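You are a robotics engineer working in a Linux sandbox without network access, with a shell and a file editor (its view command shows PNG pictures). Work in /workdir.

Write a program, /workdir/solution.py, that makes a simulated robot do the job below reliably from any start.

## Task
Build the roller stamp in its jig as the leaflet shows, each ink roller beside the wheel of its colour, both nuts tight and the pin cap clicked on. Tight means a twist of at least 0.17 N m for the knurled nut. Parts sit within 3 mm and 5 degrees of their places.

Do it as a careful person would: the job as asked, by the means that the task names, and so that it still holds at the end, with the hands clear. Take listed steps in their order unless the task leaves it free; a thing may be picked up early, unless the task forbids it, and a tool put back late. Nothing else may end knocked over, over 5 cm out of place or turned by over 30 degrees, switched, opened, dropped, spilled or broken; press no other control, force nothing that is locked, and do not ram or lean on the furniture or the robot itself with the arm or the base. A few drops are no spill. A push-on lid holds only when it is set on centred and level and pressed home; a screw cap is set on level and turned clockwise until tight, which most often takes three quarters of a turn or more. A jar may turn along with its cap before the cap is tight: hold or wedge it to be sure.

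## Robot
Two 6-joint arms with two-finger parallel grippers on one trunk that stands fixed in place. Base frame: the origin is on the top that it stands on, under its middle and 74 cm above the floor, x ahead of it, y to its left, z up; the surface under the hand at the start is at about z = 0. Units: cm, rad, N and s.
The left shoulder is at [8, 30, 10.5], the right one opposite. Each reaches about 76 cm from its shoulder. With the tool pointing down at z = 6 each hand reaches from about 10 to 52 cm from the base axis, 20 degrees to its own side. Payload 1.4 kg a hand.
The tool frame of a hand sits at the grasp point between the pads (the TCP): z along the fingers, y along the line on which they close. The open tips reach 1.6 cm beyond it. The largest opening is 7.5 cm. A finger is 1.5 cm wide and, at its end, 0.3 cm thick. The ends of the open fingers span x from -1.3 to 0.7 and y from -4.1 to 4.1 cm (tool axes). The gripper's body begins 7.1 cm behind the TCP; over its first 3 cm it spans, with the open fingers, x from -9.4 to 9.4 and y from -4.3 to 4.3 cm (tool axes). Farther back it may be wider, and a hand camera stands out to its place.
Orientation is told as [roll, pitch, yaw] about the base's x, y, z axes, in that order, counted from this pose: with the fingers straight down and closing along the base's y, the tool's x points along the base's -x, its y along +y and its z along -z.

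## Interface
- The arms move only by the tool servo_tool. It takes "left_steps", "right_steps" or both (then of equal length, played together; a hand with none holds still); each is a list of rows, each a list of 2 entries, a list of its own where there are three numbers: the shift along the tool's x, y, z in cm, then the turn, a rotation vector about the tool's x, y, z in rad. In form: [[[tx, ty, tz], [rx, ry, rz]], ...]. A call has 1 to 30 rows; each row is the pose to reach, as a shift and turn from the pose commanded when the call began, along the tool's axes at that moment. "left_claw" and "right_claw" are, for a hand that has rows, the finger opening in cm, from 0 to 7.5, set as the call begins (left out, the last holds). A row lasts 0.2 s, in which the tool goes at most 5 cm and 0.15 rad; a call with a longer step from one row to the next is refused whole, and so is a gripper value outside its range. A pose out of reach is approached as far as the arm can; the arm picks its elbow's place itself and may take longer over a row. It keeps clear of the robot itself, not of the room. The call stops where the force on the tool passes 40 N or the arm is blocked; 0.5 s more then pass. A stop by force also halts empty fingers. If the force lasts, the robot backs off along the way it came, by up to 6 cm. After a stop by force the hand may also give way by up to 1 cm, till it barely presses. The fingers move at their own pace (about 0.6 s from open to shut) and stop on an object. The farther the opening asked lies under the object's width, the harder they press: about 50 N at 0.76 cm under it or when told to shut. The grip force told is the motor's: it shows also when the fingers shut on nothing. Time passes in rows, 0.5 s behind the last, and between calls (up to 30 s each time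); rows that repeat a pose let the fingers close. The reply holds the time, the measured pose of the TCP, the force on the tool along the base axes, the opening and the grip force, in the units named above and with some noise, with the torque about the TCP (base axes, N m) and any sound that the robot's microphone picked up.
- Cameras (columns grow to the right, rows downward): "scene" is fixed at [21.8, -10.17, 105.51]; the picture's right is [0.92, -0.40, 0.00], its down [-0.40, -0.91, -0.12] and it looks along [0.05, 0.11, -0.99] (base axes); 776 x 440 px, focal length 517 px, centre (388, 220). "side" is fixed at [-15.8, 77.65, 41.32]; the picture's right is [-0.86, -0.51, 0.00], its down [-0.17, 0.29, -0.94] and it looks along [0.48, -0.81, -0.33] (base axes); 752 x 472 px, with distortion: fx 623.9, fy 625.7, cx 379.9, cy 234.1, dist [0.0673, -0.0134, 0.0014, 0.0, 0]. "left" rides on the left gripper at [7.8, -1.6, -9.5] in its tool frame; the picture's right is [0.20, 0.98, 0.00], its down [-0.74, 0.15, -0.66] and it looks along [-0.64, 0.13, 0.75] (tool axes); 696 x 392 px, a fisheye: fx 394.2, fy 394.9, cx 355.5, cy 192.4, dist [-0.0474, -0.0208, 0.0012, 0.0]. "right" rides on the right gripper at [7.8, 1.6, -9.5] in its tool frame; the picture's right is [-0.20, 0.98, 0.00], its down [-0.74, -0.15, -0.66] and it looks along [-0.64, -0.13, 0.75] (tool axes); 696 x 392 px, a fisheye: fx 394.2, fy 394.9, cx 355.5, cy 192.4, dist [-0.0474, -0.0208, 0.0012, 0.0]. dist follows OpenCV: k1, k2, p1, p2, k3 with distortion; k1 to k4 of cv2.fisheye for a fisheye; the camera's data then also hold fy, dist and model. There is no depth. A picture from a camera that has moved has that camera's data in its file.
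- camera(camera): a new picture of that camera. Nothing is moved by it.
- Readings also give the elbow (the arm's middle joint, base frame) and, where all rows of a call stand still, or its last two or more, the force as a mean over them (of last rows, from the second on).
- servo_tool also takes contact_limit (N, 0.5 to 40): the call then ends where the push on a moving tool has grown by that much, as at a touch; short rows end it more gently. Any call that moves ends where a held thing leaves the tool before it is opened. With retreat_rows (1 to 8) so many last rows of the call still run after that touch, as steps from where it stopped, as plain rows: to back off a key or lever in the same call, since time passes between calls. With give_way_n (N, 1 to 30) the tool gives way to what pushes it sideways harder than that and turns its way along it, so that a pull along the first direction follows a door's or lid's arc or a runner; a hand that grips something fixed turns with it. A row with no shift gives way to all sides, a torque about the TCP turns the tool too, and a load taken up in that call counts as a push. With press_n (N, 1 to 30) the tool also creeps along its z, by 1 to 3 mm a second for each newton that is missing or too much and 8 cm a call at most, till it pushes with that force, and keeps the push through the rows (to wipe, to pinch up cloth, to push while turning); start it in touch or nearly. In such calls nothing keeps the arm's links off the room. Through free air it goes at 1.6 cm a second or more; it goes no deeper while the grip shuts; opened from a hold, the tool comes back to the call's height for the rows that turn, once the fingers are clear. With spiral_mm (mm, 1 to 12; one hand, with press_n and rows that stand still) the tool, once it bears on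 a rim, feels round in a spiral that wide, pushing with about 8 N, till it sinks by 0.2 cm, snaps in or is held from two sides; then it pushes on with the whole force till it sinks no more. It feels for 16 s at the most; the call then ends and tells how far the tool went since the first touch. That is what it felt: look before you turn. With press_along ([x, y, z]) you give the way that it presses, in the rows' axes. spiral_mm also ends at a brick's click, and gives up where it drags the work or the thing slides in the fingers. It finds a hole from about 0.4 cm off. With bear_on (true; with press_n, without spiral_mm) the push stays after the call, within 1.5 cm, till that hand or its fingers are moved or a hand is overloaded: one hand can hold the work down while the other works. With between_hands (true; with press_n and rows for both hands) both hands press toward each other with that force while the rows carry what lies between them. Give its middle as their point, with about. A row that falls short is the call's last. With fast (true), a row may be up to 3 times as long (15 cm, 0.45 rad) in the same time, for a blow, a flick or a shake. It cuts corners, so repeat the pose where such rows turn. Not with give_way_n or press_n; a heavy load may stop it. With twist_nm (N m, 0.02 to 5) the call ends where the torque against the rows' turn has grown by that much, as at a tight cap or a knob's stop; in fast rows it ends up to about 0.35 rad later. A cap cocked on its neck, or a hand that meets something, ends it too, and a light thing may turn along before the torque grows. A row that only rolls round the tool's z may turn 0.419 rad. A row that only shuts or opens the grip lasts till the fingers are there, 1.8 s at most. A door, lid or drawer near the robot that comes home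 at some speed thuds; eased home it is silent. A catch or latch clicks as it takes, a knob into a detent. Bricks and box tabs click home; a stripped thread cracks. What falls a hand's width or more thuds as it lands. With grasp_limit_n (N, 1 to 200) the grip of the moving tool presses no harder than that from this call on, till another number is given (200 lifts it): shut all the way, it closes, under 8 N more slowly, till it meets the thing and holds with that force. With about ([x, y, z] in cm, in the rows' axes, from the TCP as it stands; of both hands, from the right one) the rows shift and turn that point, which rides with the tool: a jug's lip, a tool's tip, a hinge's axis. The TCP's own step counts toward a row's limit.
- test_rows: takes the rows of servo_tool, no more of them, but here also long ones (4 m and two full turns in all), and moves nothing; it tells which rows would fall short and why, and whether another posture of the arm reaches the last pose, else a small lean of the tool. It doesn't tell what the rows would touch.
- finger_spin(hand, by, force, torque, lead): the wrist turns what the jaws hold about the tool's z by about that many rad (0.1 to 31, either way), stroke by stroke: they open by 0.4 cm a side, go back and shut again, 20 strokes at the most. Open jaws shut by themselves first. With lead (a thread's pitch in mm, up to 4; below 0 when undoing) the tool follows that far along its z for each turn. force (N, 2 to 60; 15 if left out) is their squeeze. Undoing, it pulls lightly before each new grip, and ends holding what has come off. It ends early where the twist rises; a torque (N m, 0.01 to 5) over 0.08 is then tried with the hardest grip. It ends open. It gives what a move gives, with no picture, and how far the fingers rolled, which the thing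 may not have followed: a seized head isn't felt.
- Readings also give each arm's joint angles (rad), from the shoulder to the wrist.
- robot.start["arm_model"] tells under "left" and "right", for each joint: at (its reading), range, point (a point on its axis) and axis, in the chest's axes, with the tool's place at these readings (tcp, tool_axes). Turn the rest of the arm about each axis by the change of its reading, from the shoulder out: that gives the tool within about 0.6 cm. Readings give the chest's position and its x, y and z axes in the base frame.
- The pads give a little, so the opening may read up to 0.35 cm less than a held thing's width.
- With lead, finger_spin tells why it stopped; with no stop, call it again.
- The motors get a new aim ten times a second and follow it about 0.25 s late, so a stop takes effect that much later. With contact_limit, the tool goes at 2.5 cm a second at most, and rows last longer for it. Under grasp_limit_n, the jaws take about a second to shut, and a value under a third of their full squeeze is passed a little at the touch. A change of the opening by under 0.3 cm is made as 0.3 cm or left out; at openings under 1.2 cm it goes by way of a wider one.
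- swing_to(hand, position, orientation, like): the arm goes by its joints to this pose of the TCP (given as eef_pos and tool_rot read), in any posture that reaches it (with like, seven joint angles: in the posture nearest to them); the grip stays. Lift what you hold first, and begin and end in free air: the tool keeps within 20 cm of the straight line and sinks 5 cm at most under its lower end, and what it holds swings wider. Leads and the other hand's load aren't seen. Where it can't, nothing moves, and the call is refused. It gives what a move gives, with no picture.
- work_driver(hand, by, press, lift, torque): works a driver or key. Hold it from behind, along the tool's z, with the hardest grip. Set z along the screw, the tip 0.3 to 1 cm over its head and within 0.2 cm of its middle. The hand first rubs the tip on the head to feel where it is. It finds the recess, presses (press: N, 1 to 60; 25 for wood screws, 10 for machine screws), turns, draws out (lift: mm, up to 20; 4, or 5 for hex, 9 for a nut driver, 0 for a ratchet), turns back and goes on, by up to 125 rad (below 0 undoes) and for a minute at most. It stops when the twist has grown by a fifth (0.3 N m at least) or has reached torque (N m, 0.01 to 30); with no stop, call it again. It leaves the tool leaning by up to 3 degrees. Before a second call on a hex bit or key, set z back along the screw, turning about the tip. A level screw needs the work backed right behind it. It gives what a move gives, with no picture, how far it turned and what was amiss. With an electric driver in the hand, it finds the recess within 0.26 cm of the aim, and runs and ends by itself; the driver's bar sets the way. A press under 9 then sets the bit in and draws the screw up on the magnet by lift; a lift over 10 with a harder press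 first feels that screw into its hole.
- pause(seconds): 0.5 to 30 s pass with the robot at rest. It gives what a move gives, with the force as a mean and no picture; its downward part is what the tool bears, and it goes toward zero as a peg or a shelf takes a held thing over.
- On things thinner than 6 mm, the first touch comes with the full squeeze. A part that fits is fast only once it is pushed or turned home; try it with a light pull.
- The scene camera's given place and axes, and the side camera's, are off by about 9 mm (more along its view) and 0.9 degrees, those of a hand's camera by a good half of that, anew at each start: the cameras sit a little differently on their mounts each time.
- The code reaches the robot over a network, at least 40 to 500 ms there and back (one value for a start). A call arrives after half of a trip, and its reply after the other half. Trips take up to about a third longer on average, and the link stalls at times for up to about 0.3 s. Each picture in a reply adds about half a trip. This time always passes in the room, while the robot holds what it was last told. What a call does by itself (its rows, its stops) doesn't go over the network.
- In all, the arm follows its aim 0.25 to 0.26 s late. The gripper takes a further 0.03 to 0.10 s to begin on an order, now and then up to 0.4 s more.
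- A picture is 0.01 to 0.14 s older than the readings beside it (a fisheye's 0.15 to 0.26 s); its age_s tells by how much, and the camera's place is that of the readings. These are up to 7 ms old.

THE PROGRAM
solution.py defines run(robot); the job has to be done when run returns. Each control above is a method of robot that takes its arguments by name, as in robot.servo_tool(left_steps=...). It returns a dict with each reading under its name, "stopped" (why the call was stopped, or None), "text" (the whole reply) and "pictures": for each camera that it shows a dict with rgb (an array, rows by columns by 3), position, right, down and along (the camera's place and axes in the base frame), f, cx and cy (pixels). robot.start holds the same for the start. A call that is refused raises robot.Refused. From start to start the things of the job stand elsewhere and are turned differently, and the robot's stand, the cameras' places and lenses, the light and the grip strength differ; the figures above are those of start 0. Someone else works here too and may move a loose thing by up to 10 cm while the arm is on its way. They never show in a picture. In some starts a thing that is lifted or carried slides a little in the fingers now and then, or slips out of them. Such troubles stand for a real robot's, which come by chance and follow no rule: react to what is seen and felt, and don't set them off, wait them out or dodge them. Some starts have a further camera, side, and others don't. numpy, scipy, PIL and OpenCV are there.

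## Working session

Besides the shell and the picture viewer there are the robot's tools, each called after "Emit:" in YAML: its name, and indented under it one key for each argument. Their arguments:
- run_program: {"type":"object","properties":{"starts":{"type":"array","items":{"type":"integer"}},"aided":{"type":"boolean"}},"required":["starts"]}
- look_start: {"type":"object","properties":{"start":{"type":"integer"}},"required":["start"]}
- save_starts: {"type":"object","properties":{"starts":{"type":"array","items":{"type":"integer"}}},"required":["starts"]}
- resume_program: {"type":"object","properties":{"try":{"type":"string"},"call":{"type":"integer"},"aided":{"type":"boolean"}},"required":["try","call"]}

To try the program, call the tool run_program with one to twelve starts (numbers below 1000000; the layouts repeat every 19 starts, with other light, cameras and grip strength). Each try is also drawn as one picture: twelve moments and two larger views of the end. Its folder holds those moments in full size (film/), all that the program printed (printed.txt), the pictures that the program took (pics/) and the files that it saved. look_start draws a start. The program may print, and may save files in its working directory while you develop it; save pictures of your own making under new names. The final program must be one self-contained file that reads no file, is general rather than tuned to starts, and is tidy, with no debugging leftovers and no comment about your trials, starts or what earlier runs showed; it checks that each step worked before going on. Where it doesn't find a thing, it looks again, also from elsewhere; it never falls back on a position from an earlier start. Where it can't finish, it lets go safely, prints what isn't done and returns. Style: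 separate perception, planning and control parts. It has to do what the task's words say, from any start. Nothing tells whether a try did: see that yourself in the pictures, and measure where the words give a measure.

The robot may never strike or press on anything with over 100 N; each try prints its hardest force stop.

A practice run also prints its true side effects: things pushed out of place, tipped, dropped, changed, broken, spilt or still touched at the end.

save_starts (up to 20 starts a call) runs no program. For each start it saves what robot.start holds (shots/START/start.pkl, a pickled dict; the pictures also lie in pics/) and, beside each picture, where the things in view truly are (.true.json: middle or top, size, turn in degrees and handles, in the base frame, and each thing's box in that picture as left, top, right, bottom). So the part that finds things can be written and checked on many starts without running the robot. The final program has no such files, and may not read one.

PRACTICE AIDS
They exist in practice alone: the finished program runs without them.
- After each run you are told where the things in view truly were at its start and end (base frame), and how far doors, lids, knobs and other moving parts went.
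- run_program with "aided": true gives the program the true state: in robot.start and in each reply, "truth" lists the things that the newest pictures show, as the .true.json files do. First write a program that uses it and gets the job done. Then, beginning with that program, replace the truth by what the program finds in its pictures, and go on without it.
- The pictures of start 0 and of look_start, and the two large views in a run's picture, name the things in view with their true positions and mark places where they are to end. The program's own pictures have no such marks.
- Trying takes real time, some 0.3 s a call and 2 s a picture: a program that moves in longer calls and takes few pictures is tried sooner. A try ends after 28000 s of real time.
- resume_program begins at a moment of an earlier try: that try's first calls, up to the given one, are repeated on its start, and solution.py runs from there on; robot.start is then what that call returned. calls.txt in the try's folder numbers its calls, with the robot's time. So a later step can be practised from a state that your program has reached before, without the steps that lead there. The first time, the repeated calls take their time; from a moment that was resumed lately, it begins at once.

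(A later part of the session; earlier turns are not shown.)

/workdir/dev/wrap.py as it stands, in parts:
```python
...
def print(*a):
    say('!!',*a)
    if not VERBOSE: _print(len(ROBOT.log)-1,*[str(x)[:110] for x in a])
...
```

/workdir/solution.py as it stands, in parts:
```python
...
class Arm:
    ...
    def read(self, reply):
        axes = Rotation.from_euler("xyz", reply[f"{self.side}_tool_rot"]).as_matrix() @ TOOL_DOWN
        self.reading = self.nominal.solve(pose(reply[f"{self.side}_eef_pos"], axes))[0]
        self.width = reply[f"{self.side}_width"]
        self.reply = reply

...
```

```bash
cd /workdir; cp -r src dev/src_044; cat src/00_header.py; sed -n 110,200p src/10_geometry.py; cat src/35_finding.py
```

```text
"""Builds the roller stamp in its jig."""

from collections import Counter, namedtuple
from copy import copy
from functools import cached_property, lru_cache, partial
from itertools import chain, product
from operator import attrgetter

import cv2
import numpy as np
from scipy import ndimage
from scipy.spatial import ConvexHull
from scipy.spatial.transform import Rotation

        points = self.base + np.stack([out * np.cos(swing)[..., None], out * np.sin(swing)[..., None], high], -1)
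        angles = np.stack([pitch[..., 3], -self.hand * q[..., 4], -self.hand * q[..., 5]], -1)
        axes = rot(swing[..., None] * UP) @ Rotation.from_euler("YXZ", angles).as_matrix() @ TOOL_DOWN
        frame = np.zeros(q.shape[:-1] + (4, 4))
        frame[..., :3, :3] = axes
        frame[..., :3, 3] = points[..., 3, :] + axes @ self.tool
        frame[..., 3, 3] = 1
        return self.stand @ frame, apply(self.stand, points)

    def forward(self, q):
        return self.chain(q)[0]

    def loads(self, q):
        """How hard the arm's weight turns each joint, in units of what is usual there."""
        tool, (shoulder, elbow, wrist, centre) = self.chain(q)
        out, hand = rot(self.hand * q[0] * UP)[0] * [1, -1, 0], apply(tool, (-2, 0, -9))
        return np.array([0, (1.2 * elbow + 1.3 * wrist + 0.75 * hand - 3.25 * shoulder) @ out / 100,
                         (0.8 * wrist + 0.75 * hand - 1.55 * elbow) @ out / 40, (hand - wrist) @ out / 10,
                         np.cross(out, hand - centre)[2] * self.hand / 10, 0])

    def solve(self, frame):
        """Joint angles for a pose, and their least room to a limit (negative: out of reach)."""
        frame = inverse(self.stand) @ frame
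        axes = frame[..., :3, :3]
        wrist = frame[..., :3, 3] - axes @ self.tool - self.base
        swing = np.arctan2(wrist[..., 1], wrist[..., 0])
        local = rot(-swing[..., None] * UP) @ axes @ TOOL_DOWN
        pitch, roll, spin = np.moveaxis(Rotation.from_matrix(local).as_euler("YXZ"), -1, 0)
        shoulder, upper, fore, drop = self.links
        out = np.hypot(wrist[..., 0], wrist[..., 1]) - shoulder[0] - np.sin(pitch) * drop[2]
        high = wrist[..., 2] - shoulder[2] - np.cos(pitch) * drop[2]
        a, b, span = np.linalg.norm(upper), np.linalg.norm(fore), np.hypot(out, high)
        stretch = (span ** 2 - a ** 2 - b ** 2) / (2 * a * b)
        bend = np.arccos(np.clip(stretch, -1, 1))
        lean = np.arctan2(out, high) - np.arctan2(b * np.sin(bend), a + b * np.cos(bend))
        q2 = lean - np.arctan2(upper[0], upper[2])
        q3 = lean + bend - np.arctan2(fore[0], fore[2]) - q2
        q = np.stack([self.hand * swing, q2, q3, pitch - q2 - q3, -self.hand * roll, -self.hand * spin], -1)
        q = q + self.SQUARE
        room = np.minimum(q - self.limits[:, 0], self.limits[:, 1] - q).min(-1)
        return q, np.minimum(room, 3 * (0.95 - stretch))


class Camera:
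    """A camera's lens (pinhole, radial or fisheye) and its pose as the robot tells it."""

    def __init__(self, picture):
        axes = np.column_stack([picture["right"], picture["down"], picture["along"]])
        self.told = pose(picture["position"], rot(rot_log(axes)))
        self.focal = np.array([picture["f"], picture.get("fy", picture["f"])])
        self.centre = np.array([picture["cx"], picture["cy"]])
        self.fisheye = picture.get("model") == "fisheye"
        dist = np.asarray(picture.get("dist", np.zeros(4)), float)
        self.terms = np.r_[dist[:4][::-1] if self.fisheye else dist[:2][::-1], 1.0]
        self.size = np.array(picture["rgb"].shape[1::-1])

    def project(self, points):
        """Pixels of points that are given in the camera's own axes."""
        off = np.hypot(points[..., 0], points[..., 1]) + 1e-9
        angle = np.minimum(np.arctan2(off, points[..., 2]), 1.25)
        radius = angle if self.fisheye else np.tan(np.minimum(angle, 1.0))
        radius = radius * np.polyval(self.terms, radius ** 2)
        return points[..., :2] * (radius / off)[..., None] * self.focal + self.centre

    def rays(self, pixels):
        """Unit rays through pixels, in the camera's own axes."""
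        plane = (np.asarray(pixels, float) - self.centre) / self.focal
        seen = np.hypot(plane[..., 0], plane[..., 1]) + 1e-9
        radius = seen
        for _ in range(8):
            radius = np.minimum(seen / np.polyval(self.terms, radius ** 2), 1.3)
        angle = radius if self.fisheye else np.arctan(radius)
        return np.concatenate([plane * (np.sin(angle) / seen)[..., None], np.cos(angle)[..., None]], -1)

    def shows(self, pixels, border=0.0):
        return np.all((pixels >= border) & (pixels <= self.size - 1 - border), axis=-1)


# ======================================================================================
# Perception: finding things on the table
# ======================================================================================

Sighting = namedtuple("Sighting", "shape pose score")
TONE_WEIGHTS = np.array([0.5, 1.0, 1.0])


def top_view(view, height, step):
    """The tones as seen from above on the plane at a height, where they show, and each pixel's place."""
    x, y = np.meshgrid(np.arange(-5, 72, step), np.arange(-62, 78, step))
    places = np.stack([x, y, np.full_like(x, height)], -1)
    pixels = view.pixels(places)
    return sample(view.tones, pixels), view.camera.shows(pixels), places


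def disc(radius):
    return cv2.getStructuringElement(cv2.MORPH_ELLIPSE, (2 * round(radius) + 1,) * 2)


def peaks(image, least, radius, most):
    """The rows and columns of an image's highest local peaks."""
    found = np.argwhere((image > least) & (image >= cv2.dilate(image, disc(radius))))
    return tuple(found[np.argsort(-image[tuple(found.T)])[:most]].T)


def material_mask(tones, material, step):
    """The pixels of a top view that may show a material."""
    tones = cv2.GaussianBlur(tones, (0, 0), 0.15 / step)
    if material == "black":
        darkness = cv2.morphologyEx(tones[..., 0], cv2.MORPH_BLACKHAT, np.ones((round(5 / step),) * 2, np.uint8))
        return (darkness > 0.42) & (tones[..., 0] < -0.45) & (np.hypot(tones[..., 1], tones[..., 2]) < 0.25)
    hue = unit(np.array(MATERIALS[material].tones[1:]))
    along, across = tones[..., 1:] @ hue, tones[..., 1:] @ [-hue[1], hue[0]]
    return (along > (0.13 if material == "brown" else 0.2)) & (np.abs(across) < 0.04 + 0.22 * along)


def window(view, solids):
    """A grid of pixels over some solids and a margin round them, and their size in pixels."""
    corners = view.pixels(np.vstack([solid.corners for solid in solids]))
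    low, high = corners.min(0), corners.max(0)
    size = (high - low).min()
    return np.stack(np.meshgrid(*np.linspace(low - 0.2 * size - 1, high + 0.2 * size + 1, 26).T), -1), size


def expected_tones(view, solids, pixels):
    """The tones that solids in the base frame would give to a grid of pixels (nan where they could
    be anything), as bright as they show within their range; and which solid each pixel shows."""
    hit, _ = nearest_solid(moved(solids, inverse(view.pose)), view.camera.rays(pixels.reshape(-1, 2)))
    hit, light = hit.reshape(pixels.shape[:2]), sample(view.tones[..., 0], pixels)
    tones = np.zeros((*hit.shape, 3))
    for k in np.unique(hit[hit >= 0]):
        tone, spread, _ = MATERIALS.get(solids[k].material, Material([np.nan] * 3))
        tones[hit == k] = np.clip(light[hit == k].mean(), tone[0] - spread, tone[0] + spread), *tone[1:]
        if solids[k].material == "brown":  # Seen from steeply above, the grip's side mirrors the table.
            slant = np.linalg.norm(unit(solids[k].corners.mean(0) - view.pose[:3, 3])[:2])
            tones[hit == k, 1:] *= np.clip((slant - 0.1) / 0.35, 0.2, 1.0)
    return tones, hit


def resemblance(view, solids, around, slack):
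    """How well the picture correlates with these solids on their surroundings (1 at best), and
    at which shift in pixels; `slack` is the largest shift tried, as a share of their size."""
    pixels, size = window(view, solids)
    expected, hit = expected_tones(view, [*solids, *around], pixels)
    known = np.isfinite(expected[..., 0]) & view.camera.shows(pixels)
    if (known & (hit >= 0) & (hit < len(solids))).sum() < 30:
        return 0.0, np.zeros(2)
    expected, cell = np.nan_to_num(expected, nan=-0.5), (pixels[1, 1] - pixels[0, 0])[::-1]
    expected = np.dstack([ndimage.gaussian_filter(expected[..., k], blur / cell + 0.3)
                          for k, blur in enumerate((0.5, 1.1, 1.1))])
    shifts = np.array(list(product(np.linspace(-1, 1, 7), repeat=2))) * slack * size
    a, b = expected[known], sample(view.tones, pixels[known] + shifts[:, None])
    a, b = ((tones - tones.mean(-2, keepdims=True)) * TONE_WEIGHTS for tones in (a, b))
    scores = np.sum(a * b, axis=(1, 2)) / np.sqrt(np.sum(a * a) * np.sum(b * b, axis=(1, 2)) + 1e-9)
    return float(scores.max() * known.mean() ** 0.3), shifts[scores.argmax()]


def presence(view, solids, around):
    """How much better the picture fits with these solids than without (-1 to 1); None if they wouldn't show."""
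    pixels, _ = window(view, solids)
    (there, hit), (gone, _) = (expected_tones(view, things, pixels) for things in ([*solids, *around], around))
    telling = (hit >= 0) & (hit < len(solids)) & np.isfinite(there + gone).all(-1) & view.camera.shows(pixels)
    if telling.sum() < 35:
        return None
    seen = sample(view.tones, pixels)[telling]
    near, far = (np.linalg.norm((tones[telling] - seen) * TONE_WEIGHTS, axis=1).mean() for tones in (there, gone))
    return (far - near) / (far + near)


def in_sight(view, points, around):
    """Whether points within the robot's reach show in the picture, from above and past the solids around."""
    local = apply(inverse(view.pose), points)
    _, depth = nearest_solid(moved(around, inverse(view.pose)), unit(local))
    near = (np.hypot(points[:, 0] - 6, np.abs(points[:, 1]) - 30) < 62) & (unit(points - view.pose[:3, 3])[:, 2] < -0.42)
    return near & view.camera.shows(view.camera.project(local)) & (depth > np.linalg.norm(local, axis=1))


def sight(view, shape, middle, around):
    """The best match for an upright round part whose middle is near a point."""
    for slack in (0.27, 0.08):
        score, shift = resemblance(view, moved(shape.solids, flat_pose(*middle[:2])), around, slack)
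        middle = view.ground(view.pixels(middle) + shift, middle[2])
        if score < 0.45:
            break
    return Sighting(shape, flat_pose(*middle[:2]), score)


def find_round_parts(view, shapes, around, step=0.2):
    """Upright round parts that the picture seems to show; `around` are solids known to be there.
    Patches of a part's material are tried in turn, first those that stand most alone."""
    tops = {height: top_view(view, height, step) for height in (0.9, 4.5, 7.5)}
    sightings = []
    for shape in shapes:
        patch = np.mean([material_mask(tones, shape.material, step) & shown
                         for height, (tones, shown, _) in tops.items() if height < max(shape.height, 1)], axis=0)
        inner = disc(shape.radius / step)
        outer = disc((len(inner) - 1) / 2 + 5) & ~np.pad(inner, 5)
        core, ring = (cv2.GaussianBlur(cv2.filter2D(patch, -1, kernel / kernel.sum()), (0, 0), 0.3 / step) for kernel in (inner, outer))
        found = peaks(core - ring, 0.13, shape.radius / step, 300)
        places = tops[0.9][2][found][np.argsort((3 * ring - core)[found])] * [1, 1, 0] + UP * shape.height / 2
        tried = [sight(view, shape, middle, around) for middle in places[in_sight(view, places, around)][:25]]
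        sightings += distinct([part for part in tried if part.score > 0.62 and stands_free(part, around)])
    return sightings


def is_gone(view, part, around):
    """Whether a part's place is in sight and shows nothing like it."""
    place, height = part.pose[:3, 3], part.shape.height
    return (in_sight(view, place + [UP * height], around)[0]
            and (part.shape is PLATE or sight(view, part.shape, place + UP * height / 2, around).score < 0.55))


def stands_free(part, around):
    points = part.pose[:3, 3] + np.outer([0.3, PLATE_REST], UP)
    return all(solid.distance(points).min() > max(part.shape.radius - 0.6, 0.5) for solid in around)


def rivals(one, other):
    """Whether two sightings are too near each other to be two things."""
    if one.shape is other.shape:
        return apart(one.pose, other.pose) < max(1.7 * one.shape.radius, 0.55 * one.shape.height)
    return apart(one.pose, other.pose) < max(one.shape.radius, other.shape.radius)


def distinct(sightings, merit=attrgetter("score")):
    """The best of each group of sightings that claim the same place."""
    kept = []
    for new in sorted(sightings, key=merit, reverse=True):
        if not any(rivals(new, old) for old in kept):
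            kept.append(new)
    return kept


def find_jig(view, step=0.3):
    """The pose of the jig's wooden board, but for half a turn; None if it doesn't show."""
    tones, shown, places = top_view(view, 1.0, step)
    wood = np.float32(material_mask(tones, "wood", step) & shown)
    evidence = (shown & (tones[..., 0] > -0.85)) * (2 * wood - 1)
    grid = np.stack(np.meshgrid(*[np.arange(-45, 46) * step] * 2, [0.0]), -1)[:, :, 0]
    best = []
    for yaw in np.arange(-np.pi / 2, np.pi / 2, 0.04):
        x, y, _ = np.abs(np.moveaxis(grid @ rot(UP * yaw), -1, 0))
        board, rim = (x < 4.0) & (y < 10.5), (x < 5.5) & (y < 12.0)
        sign = np.where(board, (x > 2.8) | (y > 9.0), -1.0 * rim).astype(np.float32)
        scores = cv2.filter2D(evidence, -1, sign, borderType=cv2.BORDER_CONSTANT)
        filled = cv2.filter2D(wood, -1, np.maximum(sign, 0), borderType=cv2.BORDER_CONSTANT) / np.maximum(sign, 0).sum()
        scores = np.where(filled > 0.35, scores / np.abs(sign).sum(), 0)
        best.append((scores.max(), *places.reshape(-1, 3)[scores.argmax(), :2], yaw))
    return flat_pose(*max(best)[1:]) if max(best)[0] > 0.4 else None


def find_leaflet(view, jig):
    """The leaflet that stands beyond the jig, from the lines of its print."""
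    points, ways = leaflet_lines()
    shifts = np.array(list(product(np.arange(12, 24, 0.3), np.arange(-20, 20, 0.4), [0.0]))) + jig[:3, 3]
    lines, best = view.slants_within(2), []
    for yaw in np.arange(-0.3, 0.3, 0.02):
        turned = apply(flat_pose(0, 0, yaw), np.array([points, points + ways]))
        dx, dy = np.diff(view.pixels(turned + shifts.mean(0)), axis=0)[0].T
        slant = np.round(np.arctan2(dx, -dy) * 8 / np.pi).astype(int) % 8
        column, row = np.clip(view.pixels(turned[0] + shifts[:, None]) + 1.5, 0, view.camera.size + 1).astype(int).T
        scores = lines[slant[:, None], row, column].mean(0)
        best.append((scores.max(), *shifts[scores.argmax(), :2], yaw))
    return flat_pose(*max(best)[1:])


def find_plate(view, around, step=0.1):
    """The side plate, from the row of its three holes, its outline and its plain face; an empty list if it doesn't show."""
    tones, shown, places = top_view(view, PLATE_REST + PLATE.height, step)
    ring = cv2.circle(np.zeros((21, 21), np.uint8), (10, 10), 9, 1, 1)
    light, colour = cv2.GaussianBlur(tones[..., 0], (0, 0), 1.5), np.hypot(tones[..., 1], tones[..., 2])
    dots = np.where(shown & (cv2.dilate(colour, ring) < 0.3), cv2.erode(light, ring) - light, 0)
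    found = peaks(dots, 0.04, 4, 600)
    clear = in_sight(view, places[found] + UP * 0.2, around)
    holes, strength = places[found][clear], dots[found][clear]
    rows = []
    for a, b in np.argwhere(np.abs(np.linalg.norm(holes[:, None] - holes, axis=2) - (AXLE.y - POST.y)) < 0.45):
        misses = np.linalg.norm(holes - holes[a] - (holes[b] - holes[a]) * (AXLE.y - PIN.y) / (AXLE.y - POST.y), axis=1)
        if misses.min() < 0.35:
            (x, y, _), (dx, dy, _) = (holes[a] + holes[b]) / 2, holes[a] - holes[b]
            rows.append((strength[[a, b, misses.argmin()]].min(), x, y, np.arctan2(-dx, dy)))
    sightings = []
    for _, *rough in sorted(rows)[-5:]:
        def at(x):
            return flat_pose(*(rough + x * [0.15, 0.15, 0.02]), PLATE_REST)

        fit = fit_outline(view, [PLATE.solids], lambda x: [inverse(view.pose) @ at(x)], 3, moved(around, inverse(view.pose)))
        face = view.pixels(apply(at(fit.x), [[(x, y, PLATE.height) for y in np.arange(-5, 1.5, 0.25)] for x in (-0.8, 0, 0.8)]))
        merit = fit.support - sample(view.slants.max(0), face).mean()
        sightings += [Sighting(PLATE, at(fit.x), 0.6 + 0.4 * merit)] if merit > 0.38 and fit.count > 30 else []
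    return distinct(sightings)


def find_bare_spots(view, places, radius):
    """Whether the picture shows nothing but table top within a radius of each place."""
    grid = np.array(list(product(np.linspace(-radius, radius, 21), np.linspace(-radius, radius, 21), [0.0])))
    pixels = view.pixels(places[:, None] + grid)
    tones = sample(view.tones, pixels)
    even = np.abs(tones - np.median(tones, axis=1, keepdims=True)).max((1, 2)) < 0.3
    return even & view.camera.shows(pixels).all(1) & (np.abs(np.median(tones, axis=1)).max(1) < 0.6)


def fit_camera(view, solids):
    """The pose of a fixed camera, from solids whose places are known; as told if they don't show."""
    spread = np.array([1.0, 1.0, 1.5, 0.016, 0.016, 0.016])
    fit = fit_outline(view, [solids], lambda x: [inverse(view.camera.told @ small_pose(x * spread))], 6)
    return view.camera.told @ small_pose(fit.x * spread * (fit.support > 0.6))


def fit_load(view, shape, held, mount, fixed):
    """The pose of a part in the tool's axes, where it was last known at `held` but may have slid or
    swung since, and how well the picture supports that. If too little of it could show, it stays as known."""
    pinch, down = pose((0, 0, TIP[2] - 0.5)), -held[:3, 2]

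    def attempt(drop, spread):
        def at(x):
            return pinch @ small_pose(x * spread) @ inverse(pinch) @ shifted(held, down * drop)

        fit = fit_outline(view, [shape.solids], lambda x: [inverse(mount) @ at(x)], 6, fixed)
        return at(fit.x), fit.support * (fit.count >= 15), fit.count

    near = attempt(0.0, [0.15, 0.04, 0.12, 0.008, 0.03, 0.008])
    if near[2] < 15:
        return held, 1.0
    if near[1] > 0.65:
        return near[:2]
    far = [attempt(drop, [0.5, 0.04, 0.5, 0.015, 0.12, 0.015]) for drop in np.arange(0, shape.height - shape.pinch, 1.0)]
    best = max(far, key=lambda result: result[1])
    return (best if best[1] > near[1] + 0.08 else near)[:2]
```

```bash
cd /workdir; python build.py; wc solution.py; python -m pyflakes solution.py 2>&1 | head; awk 'length>135' solution.py | wc -l; grep -n "open(\|pickle\|truth\|print(\|TODO\|debug" solution.py; python - <<'E'
import ast,re
s=open('/workdir/solution.py').read(); t=ast.parse(s)
names=[n.name for n in ast.walk(t) if isinstance(n,(ast.FunctionDef,ast.ClassDef))]
for n in t.body:
    if isinstance(n,ast.Assign):
        for x in n.targets: names+=[y.id for y in ast.walk(x) if isinstance(y,ast.Name)]
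    if isinstance(n,(ast.Import,ast.ImportFrom)): names+=[a.asname or a.name for a in n.names]
print('unused',[n for n in set(names) if len(re.findall(r'\b'+n+r'\b',s))<2])
E
sed -n '/def frame_slant(self):/,/def click/p' src/70_job.py; sed -n '/^def plan_shoves/,/^def plan_spots/p' src/50_planning.py
```

```text
  2132  12774 107329 solution.py
python3.13: No module named pyflakes
1
2120:                print(f"{name}: {mishap}")
2132:    print("Not done: " + ", ".join(name for name, _ in tasks) if tasks else "The stamp is built.")
unused ['run']
    def frame_slant(self):
        self.calibration.expect_frame_askew()
        for count, (hand, view) in enumerate(self.jig_views()):
            hand.measure_jig(view)
            rise, lean, doubt = self.calibration.frame_slant()
            if count and doubt < 0.05:
                return rise, lean
        raise Mishap("the stamp does not show as it should")

    def seat(self):
        """Wrenching can leave the frame on top of a stop of its jig; from an end stop it can be pushed off."""
        rise, lean = self.frame_slant()
        if np.hypot(rise, lean) > 0.26:
            end = next(step for step in STEPS if step.y == (AXLE if rise > 0 else POST).y)
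            ways = [way for side, hand in self.hands.items()
                    for way in plan_shoves(hand.kinematics, side, self.calibration.frame(), end, self.table.obstacles(side))]
            if ways and abs(lean) < 0.2:
                way = min(ways, key=COST)
                self.use(way.side).shove(way)
            raise Mishap("the frame has ridden up on a stop")
        self.calibration.expect_frame_seated()

    def click(self, step):
def plan_shoves(kinematics, side, frame, step, obstacles):
    """The ways to stand the fingers low before the stamp's end that has the step's part, so steeply
    tilted that only their tips would touch it; each has the tool's pose in the frame's axes."""
    end, leans = np.sign(step.y), np.array([0.0, 0.25, -0.25, 0.5, -0.5])
    tip = (0, step.y + end * (step.shape.radius + 0.4 + SHOVE_GAP), FLOOR + 1.5 * PITCH)
    tools = np.array([pose(tip, rot([0, lean, 0]) @ hand_axes(0.9, -end * np.pi / 2)) @ pose(-TIP) for lean in leans])
    room, gaps = column_room(kinematics, frame @ tools, np.arange(13.0), hand_spheres(side, SHOVE_OPENING), obstacles, SHOVE_SLANT)
    costs = tightness(room.min(1), gaps.min(1)) + 3 * np.abs(leans)
    return [Shove(cost, side, tool) for cost, tool in zip(costs, tools) if np.isfinite(cost)]


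def plan_spots(table, view, shape, count=6):
```

```bash
cd /workdir && ls && wc -l solution.py && python -c "import ast;ast.parse(open('solution.py').read());print('ok')" && ls runs 2>/dev/null | tail -5
```

```text
build.py
dev
pics
runs
shots
solution.py
src
start0
2132 solution.py
ok
040_start93
041_start77782
042_start77782
043_start77782
044_start77782
```

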